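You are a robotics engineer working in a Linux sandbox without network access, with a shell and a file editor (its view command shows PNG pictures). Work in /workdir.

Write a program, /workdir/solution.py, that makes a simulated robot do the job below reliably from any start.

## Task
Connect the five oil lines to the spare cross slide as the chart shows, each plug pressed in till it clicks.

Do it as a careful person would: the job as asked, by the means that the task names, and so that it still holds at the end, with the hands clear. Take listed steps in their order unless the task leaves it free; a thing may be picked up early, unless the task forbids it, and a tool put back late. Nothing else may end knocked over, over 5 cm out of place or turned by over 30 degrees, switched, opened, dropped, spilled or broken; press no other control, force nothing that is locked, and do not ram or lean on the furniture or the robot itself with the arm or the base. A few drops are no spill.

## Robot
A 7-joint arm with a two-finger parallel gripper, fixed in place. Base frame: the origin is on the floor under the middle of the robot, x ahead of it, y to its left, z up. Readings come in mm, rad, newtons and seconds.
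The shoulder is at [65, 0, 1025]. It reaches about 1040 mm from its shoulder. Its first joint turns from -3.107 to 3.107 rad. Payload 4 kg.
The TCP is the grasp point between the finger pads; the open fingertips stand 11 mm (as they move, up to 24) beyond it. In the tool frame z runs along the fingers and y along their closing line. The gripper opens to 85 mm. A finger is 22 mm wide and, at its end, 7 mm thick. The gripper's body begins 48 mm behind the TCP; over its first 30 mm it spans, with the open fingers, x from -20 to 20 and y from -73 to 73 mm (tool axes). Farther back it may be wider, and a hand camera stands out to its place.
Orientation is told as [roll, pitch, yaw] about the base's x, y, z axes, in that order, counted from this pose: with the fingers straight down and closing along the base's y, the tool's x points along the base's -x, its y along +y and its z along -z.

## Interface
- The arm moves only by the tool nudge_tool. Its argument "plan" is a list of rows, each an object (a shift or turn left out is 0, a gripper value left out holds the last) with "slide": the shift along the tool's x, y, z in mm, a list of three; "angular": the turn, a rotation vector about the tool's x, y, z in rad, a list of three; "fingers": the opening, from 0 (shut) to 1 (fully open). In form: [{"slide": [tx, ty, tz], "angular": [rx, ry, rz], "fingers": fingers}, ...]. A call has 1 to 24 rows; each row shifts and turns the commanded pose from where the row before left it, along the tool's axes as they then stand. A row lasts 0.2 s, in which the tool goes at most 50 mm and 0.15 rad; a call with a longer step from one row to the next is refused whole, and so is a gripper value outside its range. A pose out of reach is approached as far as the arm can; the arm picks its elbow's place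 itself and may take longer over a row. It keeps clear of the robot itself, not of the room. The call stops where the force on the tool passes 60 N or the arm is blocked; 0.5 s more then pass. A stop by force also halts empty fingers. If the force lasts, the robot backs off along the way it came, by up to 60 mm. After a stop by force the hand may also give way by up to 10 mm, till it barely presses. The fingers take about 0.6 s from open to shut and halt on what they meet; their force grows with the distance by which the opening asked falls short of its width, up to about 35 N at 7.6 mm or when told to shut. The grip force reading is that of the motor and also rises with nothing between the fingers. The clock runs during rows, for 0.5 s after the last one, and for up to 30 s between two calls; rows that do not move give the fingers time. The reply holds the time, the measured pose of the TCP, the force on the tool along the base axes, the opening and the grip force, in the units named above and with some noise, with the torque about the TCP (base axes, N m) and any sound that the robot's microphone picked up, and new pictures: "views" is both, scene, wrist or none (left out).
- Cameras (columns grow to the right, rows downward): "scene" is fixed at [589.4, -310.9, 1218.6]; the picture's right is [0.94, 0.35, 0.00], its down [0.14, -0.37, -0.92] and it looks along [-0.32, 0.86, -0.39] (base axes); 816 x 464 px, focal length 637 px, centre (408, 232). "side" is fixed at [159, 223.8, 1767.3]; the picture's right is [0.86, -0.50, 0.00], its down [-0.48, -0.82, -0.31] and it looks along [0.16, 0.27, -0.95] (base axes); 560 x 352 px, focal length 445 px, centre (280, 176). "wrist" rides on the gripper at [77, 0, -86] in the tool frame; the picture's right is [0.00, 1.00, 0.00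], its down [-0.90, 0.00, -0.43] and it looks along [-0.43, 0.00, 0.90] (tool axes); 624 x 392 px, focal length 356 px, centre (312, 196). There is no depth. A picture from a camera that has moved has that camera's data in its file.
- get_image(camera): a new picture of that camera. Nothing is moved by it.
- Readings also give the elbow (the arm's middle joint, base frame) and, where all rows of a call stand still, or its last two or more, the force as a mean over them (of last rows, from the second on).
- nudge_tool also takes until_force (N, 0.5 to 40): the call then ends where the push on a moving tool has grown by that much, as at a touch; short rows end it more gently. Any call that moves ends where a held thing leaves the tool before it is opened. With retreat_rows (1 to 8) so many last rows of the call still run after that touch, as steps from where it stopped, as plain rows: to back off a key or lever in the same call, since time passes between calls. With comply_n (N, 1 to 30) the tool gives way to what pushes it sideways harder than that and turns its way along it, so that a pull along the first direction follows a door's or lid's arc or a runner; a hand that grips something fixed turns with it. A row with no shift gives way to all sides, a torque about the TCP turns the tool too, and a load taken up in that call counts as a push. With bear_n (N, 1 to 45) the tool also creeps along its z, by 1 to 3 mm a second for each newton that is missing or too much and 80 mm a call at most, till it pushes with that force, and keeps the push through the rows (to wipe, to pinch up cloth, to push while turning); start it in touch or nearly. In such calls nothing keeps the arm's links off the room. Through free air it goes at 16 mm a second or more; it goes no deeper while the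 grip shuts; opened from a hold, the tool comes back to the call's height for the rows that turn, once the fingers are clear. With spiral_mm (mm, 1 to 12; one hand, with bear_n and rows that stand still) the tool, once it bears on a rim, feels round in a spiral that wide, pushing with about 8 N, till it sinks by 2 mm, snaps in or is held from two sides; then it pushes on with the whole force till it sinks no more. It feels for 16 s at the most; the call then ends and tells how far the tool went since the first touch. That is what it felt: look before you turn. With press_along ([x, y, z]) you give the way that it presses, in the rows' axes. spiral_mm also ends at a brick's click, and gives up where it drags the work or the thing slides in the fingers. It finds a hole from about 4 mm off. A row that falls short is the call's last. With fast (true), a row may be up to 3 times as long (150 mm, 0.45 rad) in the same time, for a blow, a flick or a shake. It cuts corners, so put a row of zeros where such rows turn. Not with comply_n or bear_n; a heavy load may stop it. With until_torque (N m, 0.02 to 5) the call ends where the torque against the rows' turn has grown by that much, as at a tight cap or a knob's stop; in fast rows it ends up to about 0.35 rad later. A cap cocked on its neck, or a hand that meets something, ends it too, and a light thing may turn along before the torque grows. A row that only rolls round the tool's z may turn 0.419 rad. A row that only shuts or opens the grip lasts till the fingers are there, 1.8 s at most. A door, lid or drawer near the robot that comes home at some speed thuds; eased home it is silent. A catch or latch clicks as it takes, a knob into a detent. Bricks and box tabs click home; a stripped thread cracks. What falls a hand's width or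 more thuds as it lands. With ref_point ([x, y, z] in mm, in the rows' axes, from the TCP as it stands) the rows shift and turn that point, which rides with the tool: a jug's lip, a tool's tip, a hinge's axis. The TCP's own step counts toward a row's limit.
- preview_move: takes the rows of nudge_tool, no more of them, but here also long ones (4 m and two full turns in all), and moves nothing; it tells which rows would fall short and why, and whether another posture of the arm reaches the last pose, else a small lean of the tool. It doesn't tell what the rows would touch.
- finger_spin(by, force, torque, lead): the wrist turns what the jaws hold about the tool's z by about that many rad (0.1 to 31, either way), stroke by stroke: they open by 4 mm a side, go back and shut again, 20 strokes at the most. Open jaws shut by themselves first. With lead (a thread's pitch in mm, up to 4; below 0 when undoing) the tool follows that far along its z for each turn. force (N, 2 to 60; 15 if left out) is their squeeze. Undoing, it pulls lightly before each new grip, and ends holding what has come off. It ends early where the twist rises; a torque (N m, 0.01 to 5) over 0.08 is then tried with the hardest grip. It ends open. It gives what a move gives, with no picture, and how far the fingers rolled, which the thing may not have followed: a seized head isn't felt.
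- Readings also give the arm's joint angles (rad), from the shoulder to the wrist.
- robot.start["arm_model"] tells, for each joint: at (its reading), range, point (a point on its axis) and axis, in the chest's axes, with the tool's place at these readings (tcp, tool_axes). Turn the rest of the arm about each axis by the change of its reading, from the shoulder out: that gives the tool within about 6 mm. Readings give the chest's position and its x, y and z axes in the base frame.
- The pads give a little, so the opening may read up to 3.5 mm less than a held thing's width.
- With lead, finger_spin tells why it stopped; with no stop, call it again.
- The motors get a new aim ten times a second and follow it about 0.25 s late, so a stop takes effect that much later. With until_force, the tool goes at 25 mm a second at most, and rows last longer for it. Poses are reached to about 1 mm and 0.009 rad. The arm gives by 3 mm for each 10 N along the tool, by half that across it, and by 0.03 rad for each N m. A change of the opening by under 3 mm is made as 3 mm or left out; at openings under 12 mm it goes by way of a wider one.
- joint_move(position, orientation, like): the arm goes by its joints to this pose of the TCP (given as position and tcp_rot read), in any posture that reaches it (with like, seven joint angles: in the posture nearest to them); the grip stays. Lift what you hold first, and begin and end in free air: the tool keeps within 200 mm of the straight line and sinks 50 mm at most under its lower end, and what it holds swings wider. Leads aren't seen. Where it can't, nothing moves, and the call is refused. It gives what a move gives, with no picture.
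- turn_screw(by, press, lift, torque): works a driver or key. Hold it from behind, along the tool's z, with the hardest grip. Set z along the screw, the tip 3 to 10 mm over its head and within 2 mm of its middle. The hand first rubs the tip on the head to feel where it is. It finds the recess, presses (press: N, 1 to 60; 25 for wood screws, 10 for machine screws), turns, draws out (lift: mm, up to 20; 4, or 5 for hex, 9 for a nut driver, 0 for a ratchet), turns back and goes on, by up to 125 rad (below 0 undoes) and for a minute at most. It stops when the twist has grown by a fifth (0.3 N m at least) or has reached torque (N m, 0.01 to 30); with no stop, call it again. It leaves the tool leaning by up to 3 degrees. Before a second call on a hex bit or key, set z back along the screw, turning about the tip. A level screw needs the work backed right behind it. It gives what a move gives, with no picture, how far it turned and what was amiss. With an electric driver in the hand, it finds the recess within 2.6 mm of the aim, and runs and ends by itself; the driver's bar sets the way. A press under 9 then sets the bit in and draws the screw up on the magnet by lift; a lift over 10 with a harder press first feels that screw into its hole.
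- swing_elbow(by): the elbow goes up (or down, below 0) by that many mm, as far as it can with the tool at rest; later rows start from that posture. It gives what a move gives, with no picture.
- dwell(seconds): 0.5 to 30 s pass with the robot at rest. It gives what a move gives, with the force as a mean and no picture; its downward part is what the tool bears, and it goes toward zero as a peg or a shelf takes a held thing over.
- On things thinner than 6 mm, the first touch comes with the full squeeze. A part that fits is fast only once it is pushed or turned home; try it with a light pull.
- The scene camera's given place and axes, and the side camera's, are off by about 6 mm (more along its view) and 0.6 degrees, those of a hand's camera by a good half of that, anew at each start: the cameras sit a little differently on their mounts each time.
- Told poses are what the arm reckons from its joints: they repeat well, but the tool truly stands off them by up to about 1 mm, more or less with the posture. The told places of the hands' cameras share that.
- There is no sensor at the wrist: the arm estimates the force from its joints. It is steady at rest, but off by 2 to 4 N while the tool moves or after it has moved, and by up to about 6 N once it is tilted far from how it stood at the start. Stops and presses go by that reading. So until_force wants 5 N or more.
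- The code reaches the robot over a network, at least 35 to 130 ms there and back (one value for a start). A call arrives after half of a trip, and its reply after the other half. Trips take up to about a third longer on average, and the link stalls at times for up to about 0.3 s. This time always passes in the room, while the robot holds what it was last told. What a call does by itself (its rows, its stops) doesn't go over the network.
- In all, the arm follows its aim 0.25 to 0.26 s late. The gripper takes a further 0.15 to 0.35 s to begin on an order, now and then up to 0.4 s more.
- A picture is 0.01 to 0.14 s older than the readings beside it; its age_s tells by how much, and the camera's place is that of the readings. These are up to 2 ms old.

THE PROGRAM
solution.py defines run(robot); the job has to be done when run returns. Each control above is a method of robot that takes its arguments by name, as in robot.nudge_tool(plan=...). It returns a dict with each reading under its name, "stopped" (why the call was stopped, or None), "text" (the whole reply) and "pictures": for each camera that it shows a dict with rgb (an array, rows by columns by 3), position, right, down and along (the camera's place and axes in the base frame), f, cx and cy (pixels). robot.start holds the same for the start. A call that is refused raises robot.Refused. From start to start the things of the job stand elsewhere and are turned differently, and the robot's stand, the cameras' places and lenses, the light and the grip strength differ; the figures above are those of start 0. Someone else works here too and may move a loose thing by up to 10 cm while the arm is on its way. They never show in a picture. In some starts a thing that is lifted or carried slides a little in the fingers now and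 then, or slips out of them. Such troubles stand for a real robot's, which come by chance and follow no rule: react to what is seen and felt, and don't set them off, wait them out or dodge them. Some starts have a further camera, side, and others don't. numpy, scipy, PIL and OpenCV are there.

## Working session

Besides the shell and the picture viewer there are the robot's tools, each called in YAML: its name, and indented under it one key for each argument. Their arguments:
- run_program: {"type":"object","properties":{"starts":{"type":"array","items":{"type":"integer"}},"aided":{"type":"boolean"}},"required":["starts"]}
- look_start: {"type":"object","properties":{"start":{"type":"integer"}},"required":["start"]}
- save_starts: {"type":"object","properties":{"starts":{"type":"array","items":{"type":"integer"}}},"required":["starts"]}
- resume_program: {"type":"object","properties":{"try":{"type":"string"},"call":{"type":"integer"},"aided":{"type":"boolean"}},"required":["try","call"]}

Start 0 reads:
clock: 0.0
position: [-100.2, 441.6, 1034.1]
tcp_rot: [0.0, 0.0, 0.0]
contact_force: [0.0, 0.0, 0.0]
wrist_torque: [0.0, 0.0, 0.0]
opening: 85.3
grip_force: 0.0
joint angles: [1.573, 0.454, -0.546, 1.381, 0.234, 1.372, 1.023]
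elbow: [66.2, 182.0, 1404.1]
chest position: [0.1, 0.1, 1024.9]
chest axes: [[1.0, 0.0002, 0.0], [-0.0002, 1.0, 0.0], [0.0, 0.0, 1.0]]
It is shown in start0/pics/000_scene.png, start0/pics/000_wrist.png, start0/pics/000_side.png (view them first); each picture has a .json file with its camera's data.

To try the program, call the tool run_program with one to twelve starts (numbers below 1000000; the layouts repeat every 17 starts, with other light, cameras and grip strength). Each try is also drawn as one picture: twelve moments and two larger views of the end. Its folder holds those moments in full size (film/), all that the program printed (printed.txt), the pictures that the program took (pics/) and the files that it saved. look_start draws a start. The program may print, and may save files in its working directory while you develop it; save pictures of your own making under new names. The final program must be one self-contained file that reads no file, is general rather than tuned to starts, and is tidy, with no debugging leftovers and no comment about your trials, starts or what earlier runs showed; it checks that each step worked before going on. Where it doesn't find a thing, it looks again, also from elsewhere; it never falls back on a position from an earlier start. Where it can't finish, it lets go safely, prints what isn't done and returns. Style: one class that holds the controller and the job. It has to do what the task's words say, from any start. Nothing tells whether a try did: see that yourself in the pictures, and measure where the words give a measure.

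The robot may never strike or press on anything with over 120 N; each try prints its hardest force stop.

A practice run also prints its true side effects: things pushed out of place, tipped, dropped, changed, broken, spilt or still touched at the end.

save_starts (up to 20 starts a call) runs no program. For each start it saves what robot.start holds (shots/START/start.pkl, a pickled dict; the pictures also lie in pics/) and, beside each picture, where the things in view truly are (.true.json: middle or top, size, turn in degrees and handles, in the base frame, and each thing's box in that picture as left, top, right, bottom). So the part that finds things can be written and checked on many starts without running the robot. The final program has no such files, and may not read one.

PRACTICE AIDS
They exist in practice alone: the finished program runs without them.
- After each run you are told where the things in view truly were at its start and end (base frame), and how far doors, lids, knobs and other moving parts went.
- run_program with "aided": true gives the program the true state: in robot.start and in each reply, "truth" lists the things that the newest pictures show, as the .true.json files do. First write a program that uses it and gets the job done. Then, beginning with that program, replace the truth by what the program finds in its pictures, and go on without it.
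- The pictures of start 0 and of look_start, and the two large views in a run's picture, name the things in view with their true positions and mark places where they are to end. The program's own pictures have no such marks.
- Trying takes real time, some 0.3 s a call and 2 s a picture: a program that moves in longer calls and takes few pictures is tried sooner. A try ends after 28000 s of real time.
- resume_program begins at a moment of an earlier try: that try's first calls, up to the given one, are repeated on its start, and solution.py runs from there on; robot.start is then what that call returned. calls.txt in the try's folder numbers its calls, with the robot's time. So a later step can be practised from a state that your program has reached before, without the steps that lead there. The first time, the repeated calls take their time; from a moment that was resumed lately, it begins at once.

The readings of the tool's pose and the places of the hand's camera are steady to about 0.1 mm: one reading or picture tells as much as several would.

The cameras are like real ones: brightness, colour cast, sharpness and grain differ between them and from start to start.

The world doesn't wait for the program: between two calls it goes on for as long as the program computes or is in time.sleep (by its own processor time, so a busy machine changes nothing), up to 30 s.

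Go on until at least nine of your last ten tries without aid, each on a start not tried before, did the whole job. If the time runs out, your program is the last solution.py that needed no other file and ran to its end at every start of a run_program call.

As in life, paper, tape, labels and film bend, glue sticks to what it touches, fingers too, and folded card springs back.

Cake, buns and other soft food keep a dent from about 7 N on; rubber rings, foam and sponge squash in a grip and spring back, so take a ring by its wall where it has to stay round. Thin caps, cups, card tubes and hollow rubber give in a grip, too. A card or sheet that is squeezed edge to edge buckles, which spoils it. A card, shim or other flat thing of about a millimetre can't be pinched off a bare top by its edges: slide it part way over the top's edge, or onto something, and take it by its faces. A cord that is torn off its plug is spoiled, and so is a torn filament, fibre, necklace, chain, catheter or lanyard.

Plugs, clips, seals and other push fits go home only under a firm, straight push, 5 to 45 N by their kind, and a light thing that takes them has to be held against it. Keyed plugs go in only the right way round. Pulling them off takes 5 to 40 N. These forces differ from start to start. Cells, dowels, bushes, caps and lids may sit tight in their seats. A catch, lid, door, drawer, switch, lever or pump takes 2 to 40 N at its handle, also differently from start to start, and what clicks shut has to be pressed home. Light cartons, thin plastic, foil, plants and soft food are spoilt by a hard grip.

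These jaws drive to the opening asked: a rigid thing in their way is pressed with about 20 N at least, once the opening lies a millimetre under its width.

```bash
cd /workdir; ls -laR . | head -50; cat start0/pics/*.json; nproc; free -g; python3 --version
```

```text
.:
total 16
drwxr-xr-x  4 agent agent 4096 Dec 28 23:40 .
drwxr-xr-x 22 root  root  4096 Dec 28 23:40 ..
drwxr-xr-x  2 agent agent 4096 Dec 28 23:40 pics
drwxr-xr-x  3 agent agent 4096 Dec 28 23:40 start0

./pics:
total 8
drwxr-xr-x 2 agent agent 4096 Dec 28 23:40 .
drwxr-xr-x 4 agent agent 4096 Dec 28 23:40 ..

./start0:
total 12
drwxr-xr-x 3 agent agent 4096 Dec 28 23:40 .
drwxr-xr-x 4 agent agent 4096 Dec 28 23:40 ..
drwxr-xr-x 2 agent agent 4096 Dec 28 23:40 pics

./start0/pics:
total 1092
drwxr-xr-x 2 agent agent   4096 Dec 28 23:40 .
drwxr-xr-x 3 agent agent   4096 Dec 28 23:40 ..
-rw-r--r-- 1 agent agent    195 Jan  1  1970 000_scene.json
-rw-r--r-- 1 agent agent 478991 Jan  1  1970 000_scene.png
-rw-r--r-- 1 agent agent    196 Jan  1  1970 000_side.json
-rw-r--r-- 1 agent agent 272354 Jan  1  1970 000_side.png
-rw-r--r-- 1 agent agent    194 Jan  1  1970 000_wrist.json
-rw-r--r-- 1 agent agent 343522 Jan  1  1970 000_wrist.png
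{"position": [589.4, -310.9, 1218.6], "right": [0.9367, 0.3502, 0.0], "down": [0.1379, -0.3689, -0.9192], "along": [-0.3219, 0.861, -0.3938], "f": 637.4, "cx": 408.0, "cy": 232.0, "age_s": 0.055}{"position": [159.0, 223.8, 1767.3], "right": [0.8639, -0.5036, 0.0], "down": [-0.4787, -0.8212, -0.3105], "along": [0.1564, 0.2683, -0.9506], "f": 445.4, "cx": 280.0, "cy": 176.0, "age_s": 0.071}{"position": [-177.6, 442.0, 1119.1], "right": [0.0009, 1.0, -0.0016], "down": [0.902, -0.0001, 0.4318], "along": [0.4318, -0.0019, -0.902], "f": 356.0, "cx": 312.0, "cy": 196.0, "age_s": 0.035}2
               total        used        free      shared  buff/cache   available
Mem:               3           0           3           0           0           3
Swap:              0           0           0
Python 3.13.15
```

View /workdir/start0/pics/000_scene.png

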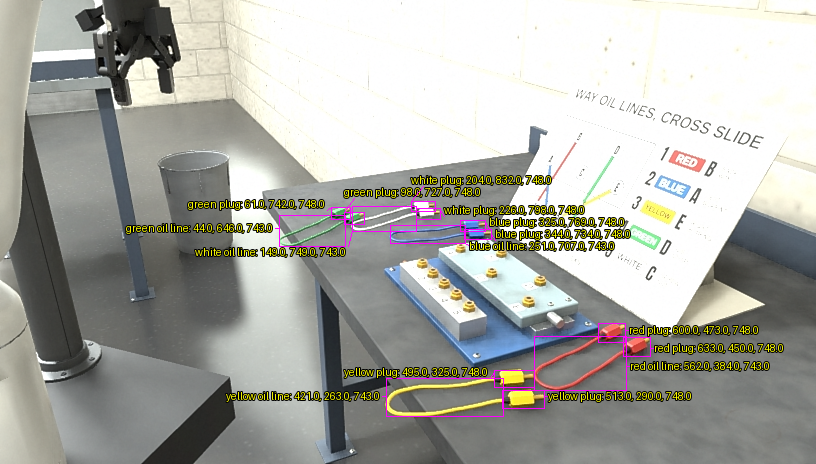

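View /workdir/start0/pics/000_wrist.png

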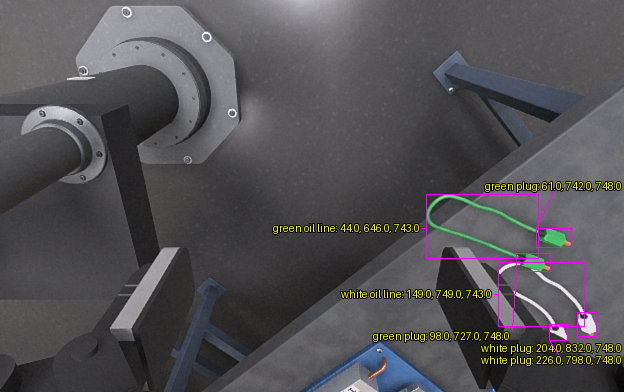

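View /workdir/start0/pics/000_side.png

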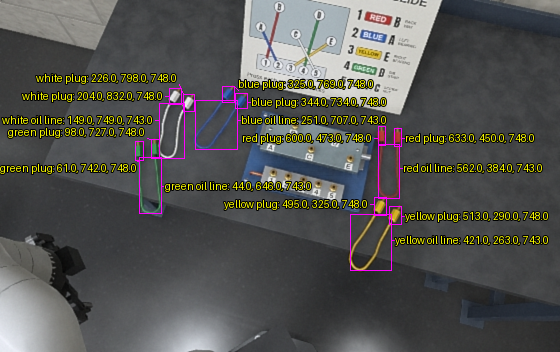

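save_starts:
  starts: [0,1,2,3,4,5,6,7,8,9,10,11,12,13,14,15,16]

```text
shots/0: start.pkl, pics/000_scene.true.json, pics/000_wrist.true.json, pics/000_side.true.json
shots/1: start.pkl, pics/000_scene.true.json, pics/000_wrist.true.json, pics/000_side.true.json
shots/2: start.pkl, pics/000_scene.true.json, pics/000_wrist.true.json, pics/000_side.true.json
shots/3: start.pkl, pics/000_scene.true.json, pics/000_wrist.true.json, pics/000_side.true.json
shots/4: start.pkl, pics/000_scene.true.json, pics/000_wrist.true.json, pics/000_side.true.json
shots/5: start.pkl, pics/000_scene.true.json, pics/000_wrist.true.json, pics/000_side.true.json
shots/6: start.pkl, pics/000_scene.true.json, pics/000_wrist.true.json, pics/000_side.true.json
shots/7: start.pkl, pics/000_scene.true.json, pics/000_wrist.true.json, pics/000_side.true.json
shots/8: start.pkl, pics/000_scene.true.json, pics/000_wrist.true.json, pics/000_side.true.json
shots/9: start.pkl, pics/000_scene.true.json, pics/000_wrist.true.json, pics/000_side.true.json
shots/10: start.pkl, pics/000_scene.true.json, pics/000_wrist.true.json, pics/000_side.true.json
shots/11: start.pkl, pics/000_scene.true.json, pics/000_wrist.true.json, pics/000_side.true.json
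shots/12: start.pkl, pics/000_scene.true.json, pics/000_wrist.true.json, pics/000_side.true.json
shots/13: start.pkl, pics/000_scene.true.json, pics/000_wrist.true.json, pics/000_side.true.json
shots/14: start.pkl, pics/000_scene.true.json, pics/000_wrist.true.json, pics/000_side.true.json
shots/15: start.pkl, pics/000_scene.true.json, pics/000_wrist.true.json, pics/000_side.true.json
shots/16: start.pkl, pics/000_scene.true.json, pics/000_wrist.true.json, pics/000_side.true.json
```

```bash
cd /workdir; ls -R shots/0; cat shots/0/pics/000_scene.true.json; echo; python3 -c "
import pickle
d=pickle.load(open('shots/0/start.pkl','rb'))
for k,v in d.items():
    if k=='pictures':
        for c,p in v.items(): print(c,{a:(b if a!='rgb' else b.shape) for a,b in p.items()})
    else: print(k,':',v)
"; pip list 2>/dev/null
```

```text
shots/0:
pics
start.pkl

shots/0/pics:
000_scene.json
000_scene.png
000_scene.true.json
000_side.json
000_side.png
000_side.true.json
000_wrist.json
000_wrist.png
000_wrist.true.json
{"time_s": 0.0, "things": [{"name": "red oil line", "centre": [562.0, 384.0, 743.0], "corners": [[543.0, 329.0, 742.0], [620.0, 431.0, 748.0], [587.0, 455.0, 748.0], [518.0, 348.0, 742.0]], "top_z": 748.0, "box": [534, 336, 626, 390]}, {"name": "red plug", "centre": [600.0, 473.0, 748.0], "size": [16.0, 18.0, 49.0], "yaw": -35.0, "tilt": 90, "foot_top_z": [736.0, 760.0], "box": [598, 323, 625, 342]}, {"name": "red plug", "centre": [633.0, 450.0, 748.0], "size": [16.0, 18.0, 49.0], "yaw": -35.0, "tilt": 90, "foot_top_z": [736.0, 760.0], "box": [623, 337, 650, 356]}, {"name": "blue oil line", "centre": [251.0, 707.0, 743.0], "corners": [[325.0, 723.0, 748.0], [306.0, 759.0, 748.0], [193.0, 696.0, 742.0], [206.0, 667.0, 742.0]], "top_z": 748.0, "box": [390, 225, 465, 243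]}, {"name": "blue plug", "centre": [325.0, 769.0, 748.0], "size": [16.0, 18.0, 49.0], "yaw": -62.0, "tilt": 90, "foot_top_z": [736.0, 760.0], "box": [460, 220, 485, 231]}, {"name": "blue plug", "centre": [344.0, 734.0, 748.0], "size": [16.0, 18.0, 49.0], "yaw": -62.0, "tilt": 90, "foot_top_z": [736.0, 760.0], "box": [464, 229, 491, 239]}, {"name": "yellow oil line", "centre": [421.0, 263.0, 743.0], "corners": [[494.0, 279.0, 748.0], [475.0, 315.0, 748.0], [365.0, 251.0, 742.0], [379.0, 223.0, 741.0]], "top_z": 748.0, "box": [386, 378, 503, 416]}, {"name": "yellow plug", "centre": [495.0, 325.0, 748.0], "size": [16.0, 18.0, 49.0], "yaw": -62.0, "tilt": 90, "foot_top_z": [736.0, 760.0], "box": [494, 370, 534, 387]}, {"name": "yellow plug", "centre": [513.0, 290.0, 748.0], "size": [16.0, 18.0, 49.0], "yaw": -62.0, "tilt": 90, "foot_top_z": [736.0, 760.0], "box": [502, 390, 544, 408]}, {"name": "green oil line", "centre": [44.0, 646.0, 743.0], "corners": [[40.0, 585.0, 742.0], [89.0, 706.0, 748.0], [52.0, 721.0, 748.0], [9.0, 596.0, 741.0]], "top_z": 748.0, "box": [279, 215, 345, 246]}, {"name": "green plug", "centre": [61.0, 742.0, 748.0], "size": [16.0, 18.0, 49.0], "yaw": -22.0, "tilt": 90, "foot_top_z": [736.0, 760.0], "box": [331, 207, 350, 219]}, {"name": "green plug", "centre": [98.0, 727.0, 748.0], "size": [16.0, 18.0, 49.0], "yaw": -22.0, "tilt": 90, "foot_top_z": [736.0, 760.0], "box": [344, 212, 364, 224]}, {"name": "white oil line", "centre": [149.0, 749.0, 743.0], "corners": [[123.0, 689.0, 742.0], [207.0, 786.0, 748.0], [185.0, 820.0, 748.0], [104.0, 711.0, 742.0]], "top_z": 748.0, "box": [352, 206, 416, 231]}, {"name": "white plug", "centre": [204.0, 832.0, 748.0], "size": [16.0, 18.0, 49.0], "yaw": -57.0, "tilt": 90, "foot_top_z": [736.0, 760.0], "box": [411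, 201, 435, 211]}, {"name": "white plug", "centre": [226.0, 798.0, 748.0], "size": [16.0, 18.0, 49.0], "yaw": -57.0, "tilt": 90, "foot_top_z": [736.0, 760.0], "box": [416, 208, 440, 219]}]}
stopped : None
text : clock: 0.0
position: [-100.2, 441.6, 1034.1]
tcp_rot: [0.0, 0.0, 0.0]
contact_force: [0.0, 0.0, 0.0]
wrist_torque: [0.0, 0.0, 0.0]
opening: 85.3
grip_force: 0.0
joint angles: [1.573, 0.454, -0.546, 1.381, 0.234, 1.372, 1.023]
elbow: [66.2, 182.0, 1404.1]
chest position: [0.1, 0.1, 1024.9]
chest axes: [[1.0, 0.0002, 0.0], [-0.0002, 1.0, 0.0], [0.0, 0.0, 1.0]]
clock : 0.0
position : [-100.2, 441.6, 1034.1]
tcp_rot : [0.0, 0.0, 0.0]
contact_force : [0.0, 0.0, 0.0]
wrist_torque : [0.0, 0.0, 0.0]
opening : 85.3
grip_force : 0.0
joint angles : [1.573, 0.454, -0.546, 1.381, 0.234, 1.372, 1.023]
elbow : [66.2, 182.0, 1404.1]
chest position : [0.1, 0.1, 1024.9]
chest axes : [[1.0, 0.0002, 0.0], [-0.0002, 1.0, 0.0], [0.0, 0.0, 1.0]]
scene {'position': array([ 589.4, -310.9, 1218.6]), 'right': array([0.9367, 0.3502, 0.    ]), 'down': array([ 0.1379, -0.3689, -0.9192]), 'along': array([-0.3219,  0.861 , -0.3938]), 'f': 637.4, 'cx': 408.0, 'cy': 232.0, 'age_s': 0.055, 'rgb': (464, 816, 3)}
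wrist {'position': array([-177.6,  442. , 1119.1]), 'right': array([ 9.0e-04,  1.0e+00, -1.6e-03]), 'down': array([ 9.020e-01, -1.000e-04,  4.318e-01]), 'along': array([ 0.4318, -0.0019, -0.902 ]), 'f': 356.0, 'cx': 312.0, 'cy': 196.0, 'age_s': 0.035, 'rgb': (392, 624, 3)}
side {'position': array([ 159. ,  223.8, 1767.3]), 'right': array([ 0.8639, -0.5036,  0.    ]), 'down': array([-0.4787, -0.8212, -0.3105]), 'along': array([ 0.1564,  0.2683, -0.9506]), 'f': 445.4, 'cx': 280.0, 'cy': 176.0, 'age_s': 0.071, 'rgb': (352, 560, 3)}
arm_model : {'at': [1.57167, 0.45396, -0.54559, 1.38021, 0.23457, 1.37183, 1.02294], 'range': [[-3.05433, 3.05433], [-2.19911, 2.19911], [-3.05433, 3.05433], [0.03491, 2.53073], [-3.05433, 3.05433], [-2.04204, 2.04204], [-3.05433, 3.05433]], 'point': [[60.0, 0.0, -128.4], [65.4, 0.0, 0.0], [71.7, 92.3, 189.1], [66.1, 181.5, 379.6], [-45.7, 353.0, 339.8], [-99.9, 441.6, 318.9], [-100.0, 441.5, 151.4]], 'axis': [[0.0, 0.0, 1.0], [-1.0, -0.0009, 0.0], [0.0004, -0.4385, -0.8987], [-0.8544, -0.4672, 0.2276], [0.5103, -0.8369, 0.1977], [-0.8538, -0.5206, -0.0003], [-0.0003, -0.0001, 1.0]], 'slides': [False, False, False, False, False, False, False], 'tcp': [-99.9, 441.5, 9.4], 'tool_axes': [[-1.0, 0.0003, -0.0003], [0.0003, 1.0, 0.0001], [0.0003, 0.0001, -1.0]]}
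```

View /workdir/shots/0/pics/000_scene.png

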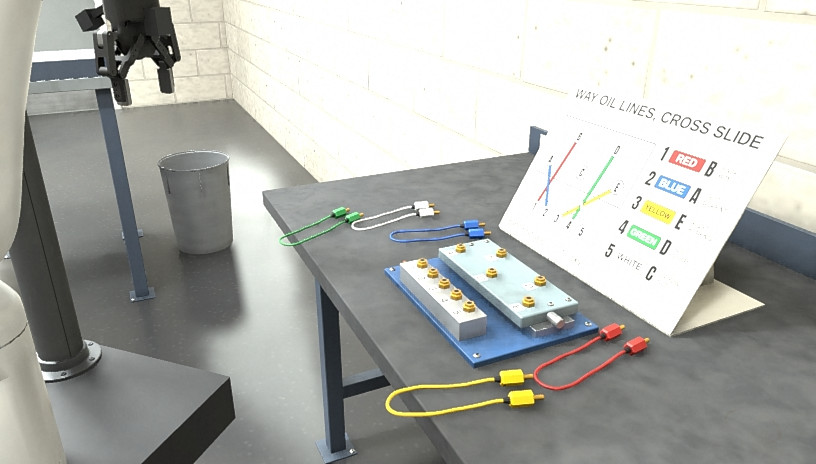

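```bash
cd /workdir; mkdir -p tmp; cat > mont.py <<'E'
import sys
from PIL import Image, ImageDraw
def mont(files,out,cols=2,scale=1.0,labels=None):
    ims=[Image.open(f).convert('RGB') if isinstance(f,str) else f for f in files]
    ims=[i.resize((int(i.width*scale),int(i.height*scale)),Image.LANCZOS) for i in ims]
    w=max(i.width for i in ims);h=max(i.height for i in ims)
    rows=(len(ims)+cols-1)//cols
    M=Image.new('RGB',(w*cols,h*rows))
    for k,i in enumerate(ims):
        M.paste(i,((k%cols)*w,(k//cols)*h))
        ImageDraw.Draw(M).text(((k%cols)*w+3,(k//cols)*h+3),str(labels[k] if labels else (files[k] if isinstance(files[k],str) else k))[-40:],fill=(255,0,255))
    M.save(out)
if __name__=='__main__':
    mont(sys.argv[4:],sys.argv[1],int(sys.argv[2]),float(sys.argv[3]))
E
python3 mont.py tmp/m1.png 2 1 shots/{1,2,3,4,5,6}/pics/000_scene.png
python3 mont.py tmp/m2.png 2 1 shots/{7,8,9,10,11,12}/pics/000_scene.png
python3 mont.py tmp/m3.png 2 1 shots/{13,14,15,16}/pics/000_scene.png
ls shots/*/pics/*side.png; python3 -c "import cv2,scipy,numpy,PIL;print(cv2.__version__,scipy.__version__,numpy.__version__,PIL.__version__)"
```

```text
shots/0/pics/000_side.png
shots/1/pics/000_side.png
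shots/10/pics/000_side.png
shots/11/pics/000_side.png
shots/12/pics/000_side.png
shots/13/pics/000_side.png
shots/14/pics/000_side.png
shots/15/pics/000_side.png
shots/16/pics/000_side.png
shots/2/pics/000_side.png
shots/3/pics/000_side.png
shots/4/pics/000_side.png
shots/5/pics/000_side.png
shots/6/pics/000_side.png
shots/7/pics/000_side.png
shots/8/pics/000_side.png
shots/9/pics/000_side.png
4.12.0 1.16.1 2.3.5 12.3.0
```

View /workdir/tmp/m1.png

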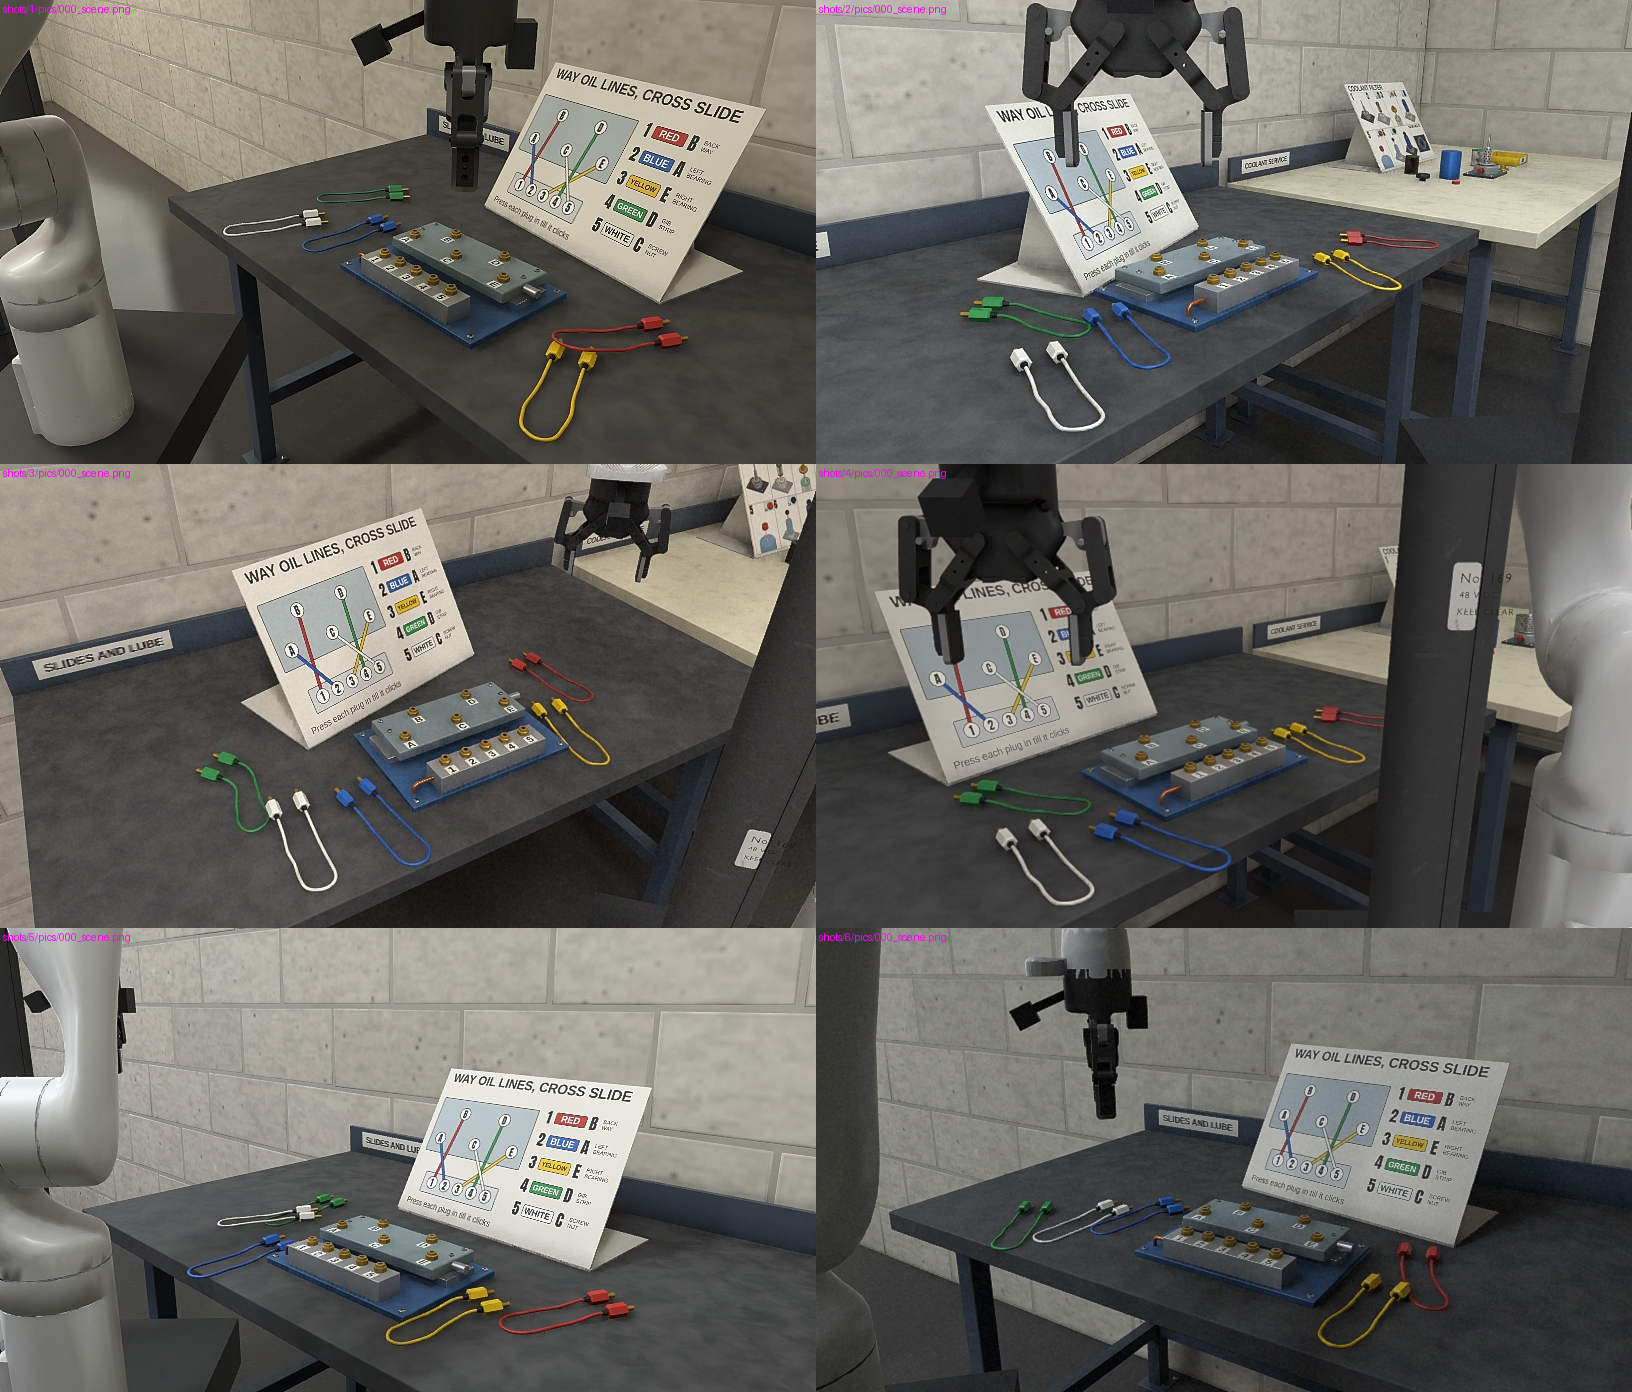

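View /workdir/tmp/m2.png

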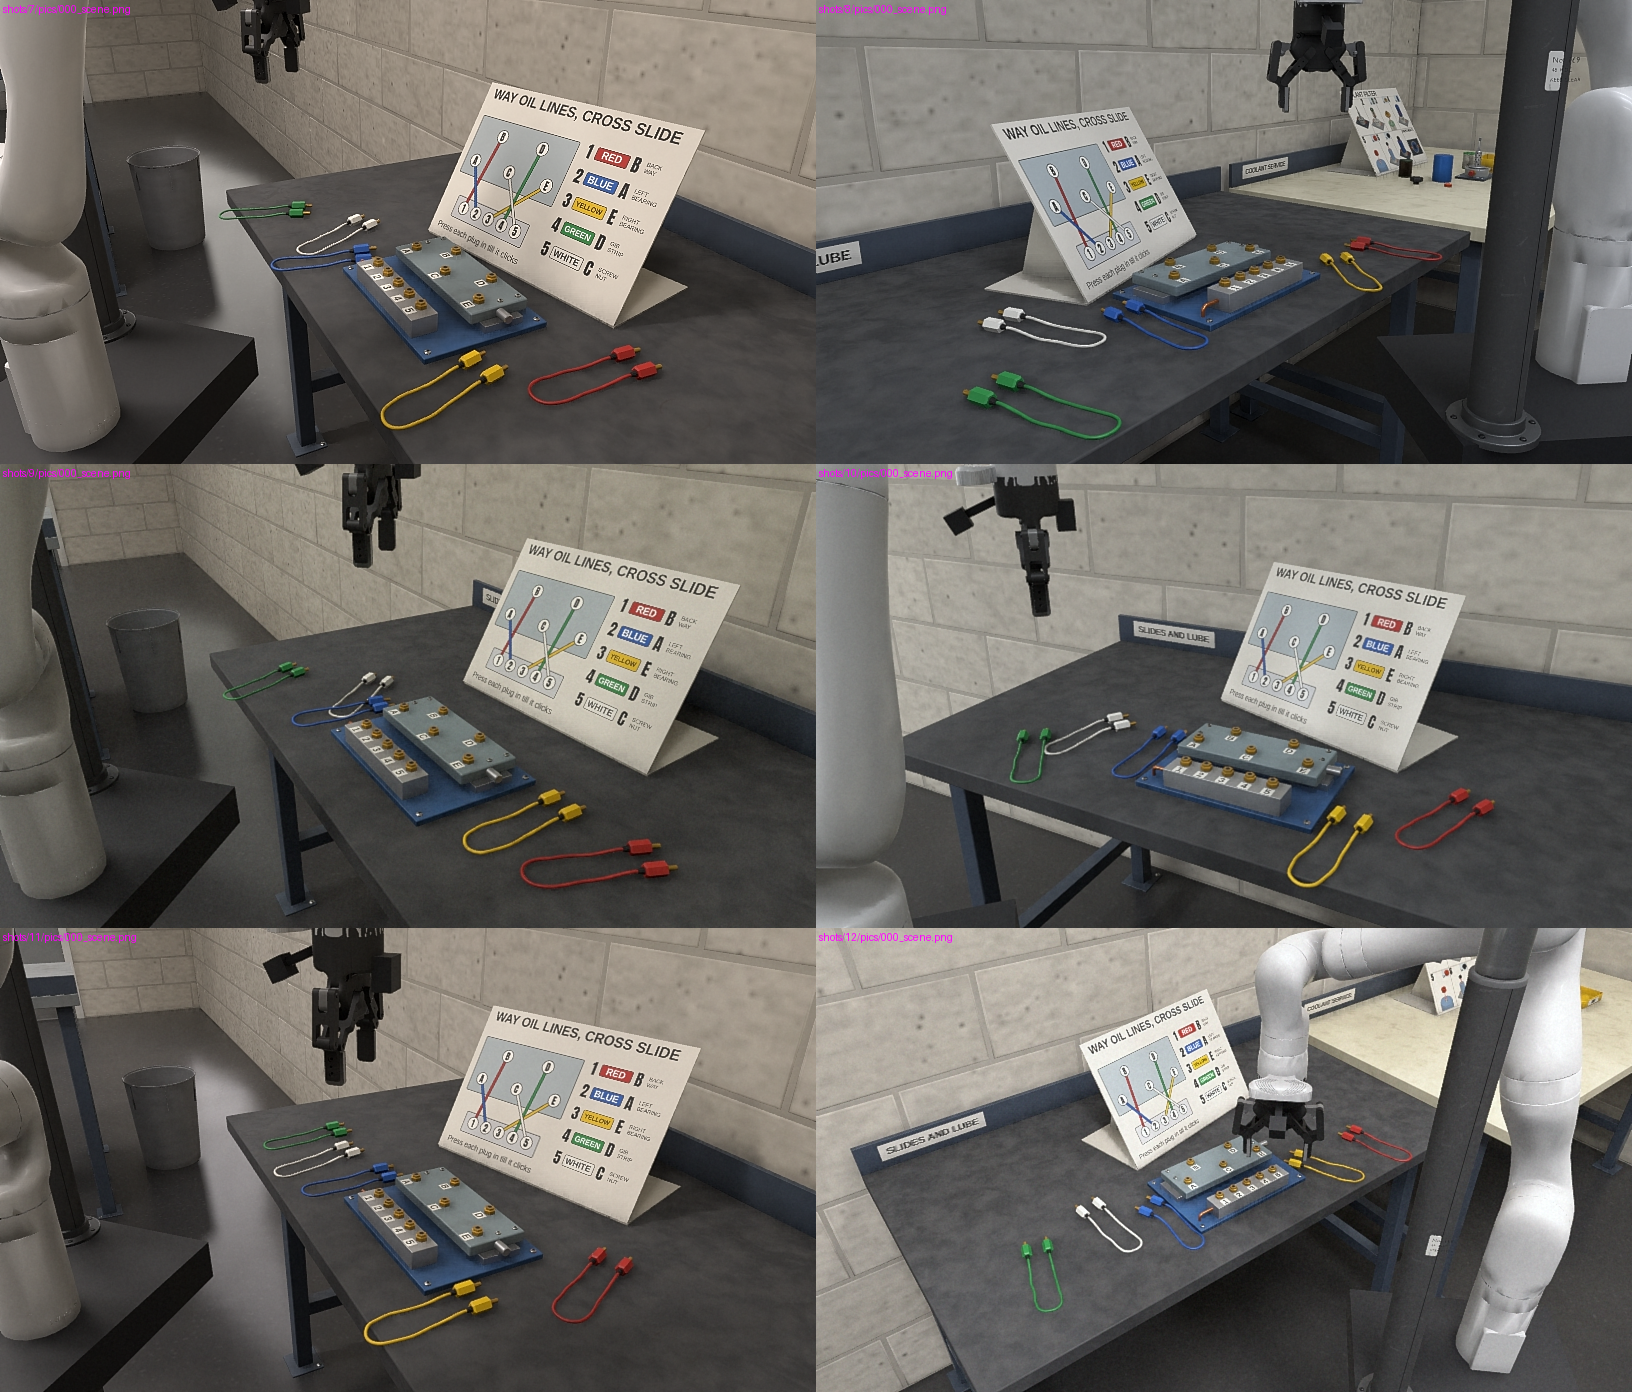

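View /workdir/tmp/m3.png

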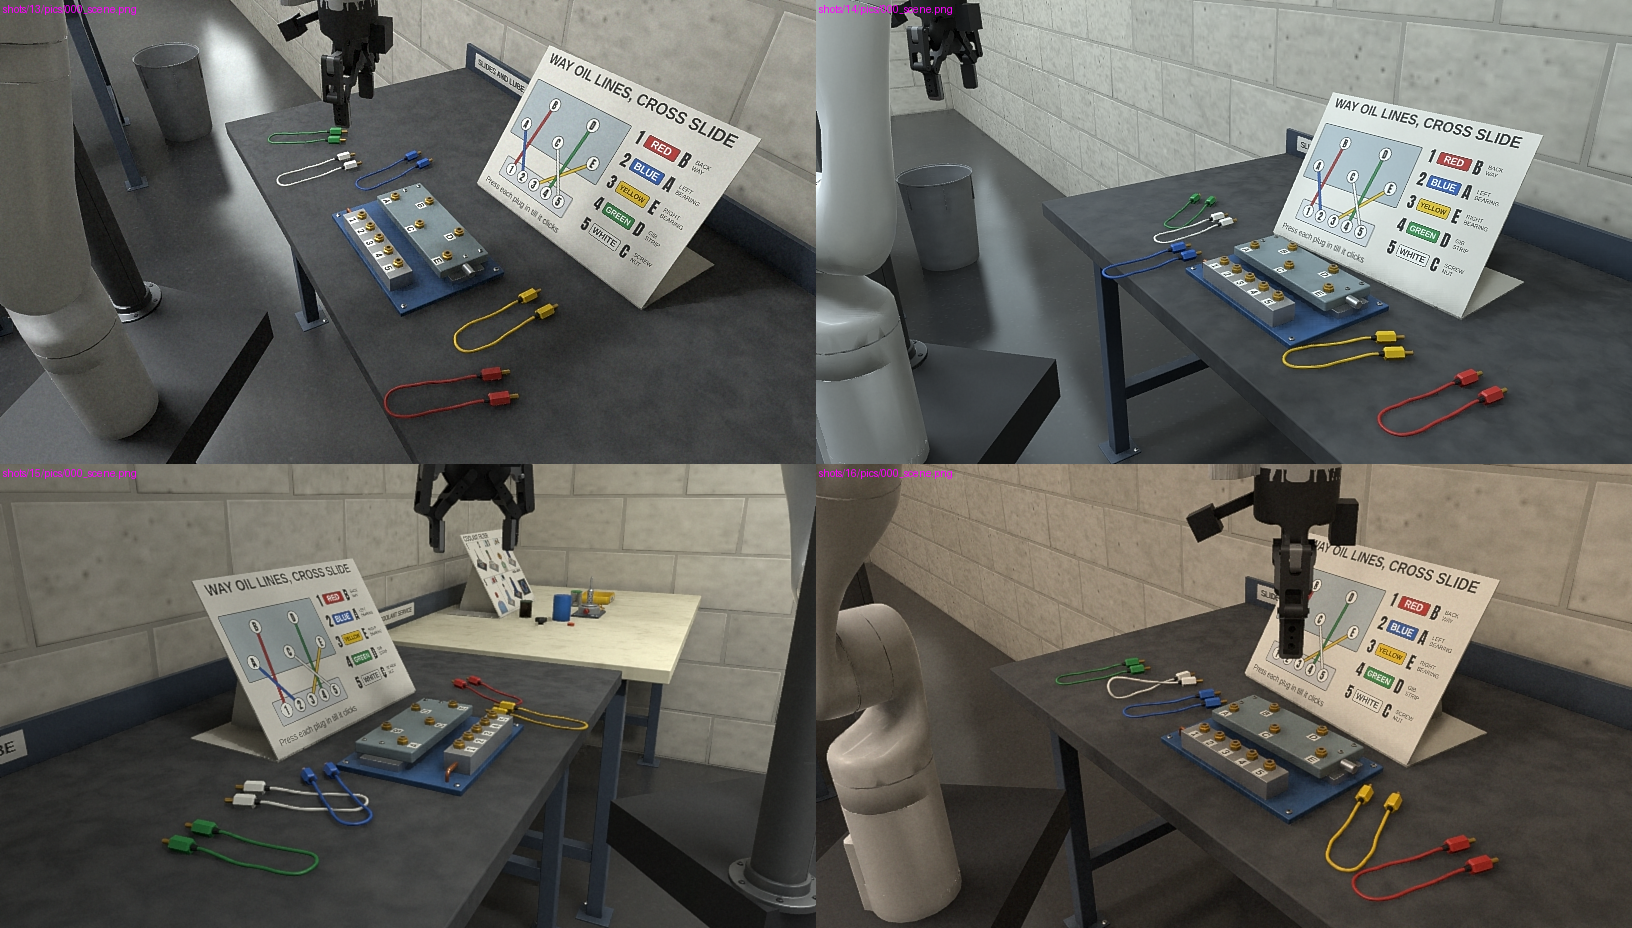

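```bash
cd /workdir; python3 - <<'E'
import json,pickle,numpy as np
for s in range(17):
    d=pickle.load(open(f'shots/{s}/start.pkl','rb'))
    print(s,d['position'],d['tcp_rot'],d['joint angles'],d['chest position'], 'f',[round(p['f']) for p in d['pictures'].values()],[p['rgb'].shape for p in d['pictures'].values()])
    T={}
    for c in ['scene','side','wrist']:
        t=json.load(open(f'shots/{s}/pics/000_{c}.true.json'))
        for th in t['things']:
            T[(th['name'],tuple(th['centre']))]=th
    print('   ',' | '.join(f"{k[0][:3]} {[int(x) for x in k[1]]} {v.get('yaw')} {v.get('tilt')}" for k,v in sorted(T.items()) if 'plug' in k[0]))
    print('   ',set(k[0] for k in T if 'plug' not in k[0] and 'line' not in k[0]))
E
python3 mont.py tmp/m1.png 3 1 shots/{0,1,2,3,4,5,6,7,8,9,10,11}/pics/000_side.png
python3 mont.py tmp/m2.png 3 1 shots/{1,2,3,4,5,6,7,8,9,10,11,12}/pics/000_wrist.png
```

```text
0 [-100.2, 441.6, 1034.1] [0.0, 0.0, 0.0] [1.573, 0.454, -0.546, 1.381, 0.234, 1.372, 1.023] [0.1, 0.1, 1024.9] f [637, 356, 445] [(464, 816, 3), (392, 624, 3), (352, 560, 3)]
    blu [325, 769, 748] -62.0 90 | blu [344, 734, 748] -62.0 90 | gre [61, 742, 748] -22.0 90 | gre [98, 727, 748] -22.0 90 | red [600, 473, 748] -35.0 90 | red [633, 450, 748] -35.0 90 | whi [204, 832, 748] -57.0 90 | whi [226, 798, 748] -57.0 90 | yel [495, 325, 748] -62.0 90 | yel [513, 290, 748] -62.0 90
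    set()
1 [459.0, 25.5, 1037.9] [0.0, 0.0, 0.001] [-0.7, 0.435, -1.115, 1.59, 0.396, 1.367, 2.681] [0.1, 0.0, 1025.0] f [637, 356, 479] [(464, 816, 3), (392, 624, 3), (352, 560, 3)]
    blu [308, 545, 748] -49.0 90 | blu [335, 515, 748] -49.0 90 | gre [330, 700, 748] -81.0 90 | gre [336, 661, 748] -81.0 90 | red [721, 229, 748] -71.0 90 | red [734, 191, 748] -71.0 90 | whi [185, 558, 748] -70.0 90 | whi [199, 520, 748] -70.0 90 | yel [584, 158, 748] -22.0 90 | yel [621, 143, 748] -22.0 90
    set()
2 [84.7, 451.5, 1009.0] [0.0, 0.0, 0.0] [1.475, 0.377, -0.058, 1.511, 0.023, 1.255, 1.607] [0.0, 0.1, 1024.5] f [637, 356, 290] [(464, 816, 3), (392, 624, 3), (352, 560, 3)]
    blu [423, 533, 748] -64.0 90 | blu [441, 497, 748] -64.0 90 | gre [438, 678, 748] -9.0 90 | gre [477, 672, 748] -9.0 90 | red [761, 86, 748] -13.0 90 | red [800, 77, 748] -13.0 90 | whi [305, 597, 748] -65.0 90 | whi [322, 561, 748] -65.0 90 | yel [654, 173, 748] -67.0 90 | yel [670, 136, 748] -67.0 90
    set()
3 [477.3, 260.2, 1037.6] [0.0, 0.0, 0.0] [0.333, 0.476, -0.367, 1.295, 0.168, 1.398, 2.45] [0.1, -0.1, 1024.7] f [637, 356, 484] [(464, 816, 3), (392, 624, 3), (352, 560, 3)]
    blu [233, 573, 748] -37.0 90 | blu [265, 549, 748] -37.0 90 | gre [228, 789, 748] -9.0 90 | gre [267, 782, 748] -9.0 90 | red [674, 378, 748] -37.0 90 | red [705, 354, 748] -37.0 90 | whi [186, 664, 748] -50.0 90 | whi [211, 633, 748] -50.0 90 | yel [532, 324, 748] -56.0 90 | yel [554, 291, 748] -56.0 90
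    set()
4 [66.8, 439.1, 1029.3] [0.0, 0.0, 0.0] [1.536, 0.33, -0.023, 1.513, 0.007, 1.299, 1.583] [-0.1, -0.1, 1024.8] f [637, 356, 440] [(464, 816, 3), (392, 624, 3), (352, 560, 3)]
    blu [304, 433, 748] -28.0 90 | blu [339, 414, 748] -28.0 90 | gre [389, 632, 748] -12.0 90 | gre [428, 624, 748] -12.0 90 | red [743, 104, 748] -13.0 90 | red [782, 95, 748] -13.0 90 | whi [286, 548, 748] -53.0 90 | whi [310, 516, 748] -53.0 90 | yel [655, 195, 748] -49.0 90 | yel [682, 164, 748] -49.0 90
    set()
5 [-74.6, 454.0, 1032.7] [0.002, 0.0, -0.002] [1.627, 0.435, -0.36, 1.375, 0.152, 1.358, 1.154] [0.1, -0.1, 1024.9] f [637, 356, 484] [(464, 816, 3), (392, 624, 3), (352, 560, 3)]
    blu [164, 475, 748] -45.0 90 | blu [192, 447, 748] -45.0 90 | gre [230, 705, 748] -42.0 90 | gre [260, 678, 748] -42.0 90 | red [638, 246, 748] -73.0 90 | red [649, 208, 748] -73.0 90 | whi [200, 632, 748] -80.0 91 | whi [211, 593, 748] -78.0 88 | yel [476, 260, 748] -70.0 90 | yel [490, 222, 748] -70.0 90
    set()
6 [272.3, 349.9, 998.5] [0.0, 0.0, 0.0] [1.018, 0.286, -0.005, 1.677, 0.002, 1.178, 2.119] [0.0, -0.1, 1024.8] f [637, 356, 464] [(464, 816, 3), (392, 624, 3), (352, 560, 3)]
    blu [385, 665, 748] -77.0 90 | blu [394, 626, 748] -77.0 90 | gre [137, 695, 748] -16.0 90 | gre [175, 685, 748] -16.0 90 | red [698, 386, 748] -34.0 90 | red [732, 363, 748] -34.0 90 | whi [276, 672, 748] -52.0 90 | whi [301, 641, 748] -52.0 90 | yel [608, 303, 748] -50.0 90 | yel [633, 272, 748] -50.0 90
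    set()
7 [106.3, 445.7, 1067.6] [0.0, 0.0, 0.0] [1.47, 0.332, 0.005, 1.384, -0.002, 1.424, 1.679] [-0.1, -0.0, 1024.8] f [637, 356, 404] [(464, 816, 3), (392, 624, 3), (352, 560, 3)]
    blu [208, 511, 748] -57.0 90 | blu [226, 477, 748] -63.0 90 | gre [8, 661, 748] -69.0 90 | gre [22, 624, 748] -69.0 90 | red [655, 327, 748] -49.0 90 | red [681, 297, 748] -49.0 90 | whi [144, 630, 748] -22.0 90 | whi [182, 616, 748] -22.0 90 | yel [465, 252, 748] -33.0 90 | yel [498, 230, 748] -33.0 90
    set()
8 [368.8, 260.3, 1033.3] [0.0, 0.002, 0.0] [0.52, 0.258, -0.229, 1.607, 0.059, 1.283, 2.382] [-0.0, 0.1, 1024.9] f [637, 356, 411] [(464, 816, 3), (392, 624, 3), (352, 560, 3)]
    blu [260, 570, 748] -48.0 90 | blu [287, 540, 748] -48.0 90 | gre [38, 695, 748] -33.0 90 | gre [72, 673, 748] -33.0 90 | red [567, 118, 748] -34.0 90 | red [600, 96, 748] -34.0 90 | whi [237, 730, 748] -28.0 90 | whi [272, 711, 748] -28.0 90 | yel [489, 199, 748] -83.0 90 | yel [494, 160, 748] -83.0 90
    set()
9 [370.2, 273.2, 1083.5] [0.0, 0.002, -0.001] [0.595, 0.251, -0.164, 1.45, 0.04, 1.443, 2.379] [-0.1, 0.1, 1024.9] f [624, 356, 438] [(464, 816, 3), (392, 624, 3), (352, 560, 3)]
    blu [277, 527, 748] -56.0 89 | blu [294, 504, 748] -50.0 90 | gre [45, 631, 748] -27.0 90 | gre [81, 613, 748] -27.0 90 | red [722, 220, 748] -67.0 90 | red [738, 183, 748] -67.0 90 | whi [229, 622, 748] -13.0 90 | whi [269, 615, 748] -10.0 90 | yel [607, 298, 748] -43.0 90 | yel [636, 271, 748] -43.0 90
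    set()
10 [232.1, 397.2, 1053.7] [0.002, 0.0, 0.003] [1.159, 0.3, 0.0, 1.473, 0.0, 1.367, 1.986] [0.1, -0.0, 1024.7] f [637, 356, 418] [(464, 816, 3), (392, 624, 3), (352, 560, 3)]
    blu [417, 599, 748] -42.0 90 | blu [446, 572, 748] -42.0 90 | gre [180, 658, 748] -8.0 90 | gre [219, 653, 748] -8.0 90 | red [793, 244, 748] -70.0 90 | red [807, 207, 748] -70.0 90 | whi [351, 688, 748] -80.0 90 | whi [359, 649, 748] -79.0 90 | yel [599, 254, 748] -51.0 90 | yel [624, 223, 748] -51.0 90
    set()
11 [427.1, 169.9, 1064.9] [0.0, 0.0, 0.0] [-0.003, 0.281, -0.579, 1.518, 0.155, 1.389, 2.555] [0.0, 0.1, 1024.6] f [637, 356, 284] [(464, 816, 3), (392, 624, 3), (352, 560, 3)]
    blu [331, 528, 748] -47.0 90 | blu [359, 498, 748] -47.0 90 | gre [164, 686, 748] -43.0 90 | gre [193, 658, 748] -43.0 90 | red [731, 358, 748] -21.0 90 | red [768, 344, 748] -21.0 90 | whi [223, 596, 748] -34.0 90 | whi [256, 574, 748] -34.0 90 | yel [563, 220, 748] -44.0 90 | yel [592, 192, 748] -44.0 90
    set()
12 [209.3, 365.6, 1003.8] [0.0, 0.0, -0.002] [1.161, 0.251, -0.024, 1.709, 0.005, 1.183, 1.953] [-0.1, 0.3, 1024.6] f [637, 356, 445] [(464, 816, 3), (392, 624, 3), (352, 560, 3)]
    blu [321, 631, 748] -24.0 90 | blu [357, 614, 748] -24.0 90 | gre [179, 831, 748] -62.0 90 | gre [197, 796, 748] -62.0 90 | red [653, 205, 748] -32.0 90 | red [687, 184, 748] -32.0 90 | whi [304, 759, 748] -41.0 90 | whi [334, 733, 748] -41.0 90 | yel [527, 329, 748] -17.0 90 | yel [565, 318, 748] -17.0 90
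    set()
13 [277.4, 364.4, 1046.8] [0.0, -0.002, 0.0] [1.033, 0.284, 0.003, 1.517, 0.0, 1.339, 2.112] [0.0, 0.0, 1024.8] f [550, 356, 433] [(464, 816, 3), (392, 624, 3), (352, 560, 3)]
    blu [255, 721, 748] -35.0 90 | blu [288, 698, 748] -35.0 90 | gre [52, 774, 748] -74.0 90 | gre [64, 736, 748] -73.0 90 | red [530, 196, 748] -64.0 90 | red [547, 160, 748] -64.0 90 | whi [112, 675, 748] -47.0 90 | whi [139, 646, 748] -47.0 90 | yel [559, 364, 748] -42.0 90 | yel [589, 337, 748] -42.0 90
    set()
14 [-59.7, 416.6, 1068.6] [0.0, -0.001, 0.002] [1.562, 0.328, -0.408, 1.419, 0.129, 1.422, 1.173] [-0.1, -0.0, 1024.7] f [637, 356, 397] [(464, 816, 3), (392, 624, 3), (352, 560, 3)]
    blu [240, 590, 748] -47.0 90 | blu [267, 561, 748] -47.0 90 | gre [207, 854, 748] -12.0 90 | gre [246, 843, 748] -9.0 90 | red [711, 273, 748] -52.0 90 | red [736, 241, 748] -52.0 90 | whi [281, 754, 748] -43.0 90 | whi [304, 728, 748] -43.0 90 | yel [612, 350, 748] -76.0 90 | yel [622, 312, 748] -76.0 90
    set()
15 [251.1, 384.6, 1073.6] [0.0, 0.0, 0.0] [1.068, 0.288, -0.054, 1.428, 0.016, 1.428, 2.019] [-0.1, 0.0, 1024.8] f [637, 356, 484] [(464, 816, 3), (392, 624, 3), (352, 560, 3)]
    blu [354, 586, 748] -84.0 90 | blu [363, 551, 748] -84.0 89 | gre [214, 757, 748] -39.0 90 | gre [245, 732, 748] -39.0 90 | red [714, 202, 748] -75.0 90 | red [725, 163, 748] -75.0 90 | whi [302, 680, 748] -25.0 90 | whi [339, 664, 748] -24.0 90 | yel [519, 207, 748] -48.0 90 | yel [545, 177, 748] -48.0 90
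    set()
16 [465.8, 59.1, 1044.7] [0.0, 0.0, 0.0] [-0.571, 0.435, -1.059, 1.543, 0.382, 1.389, 2.621] [-0.1, 0.0, 1024.9] f [637, 356, 321] [(464, 816, 3), (392, 624, 3), (352, 560, 3)]
    blu [331, 534, 748] -66.0 90 | blu [346, 499, 748] -68.0 90 | gre [161, 676, 748] -63.0 90 | gre [180, 640, 748] -63.0 90 | red [684, 128, 748] -65.0 90 | red [701, 92, 748] -65.0 90 | whi [276, 613, 748] 132.0 90 | whi [291, 589, 748] 106.0 90 | yel [583, 229, 748] -25.0 90 | yel [619, 212, 748] -25.0 90
    set()
```

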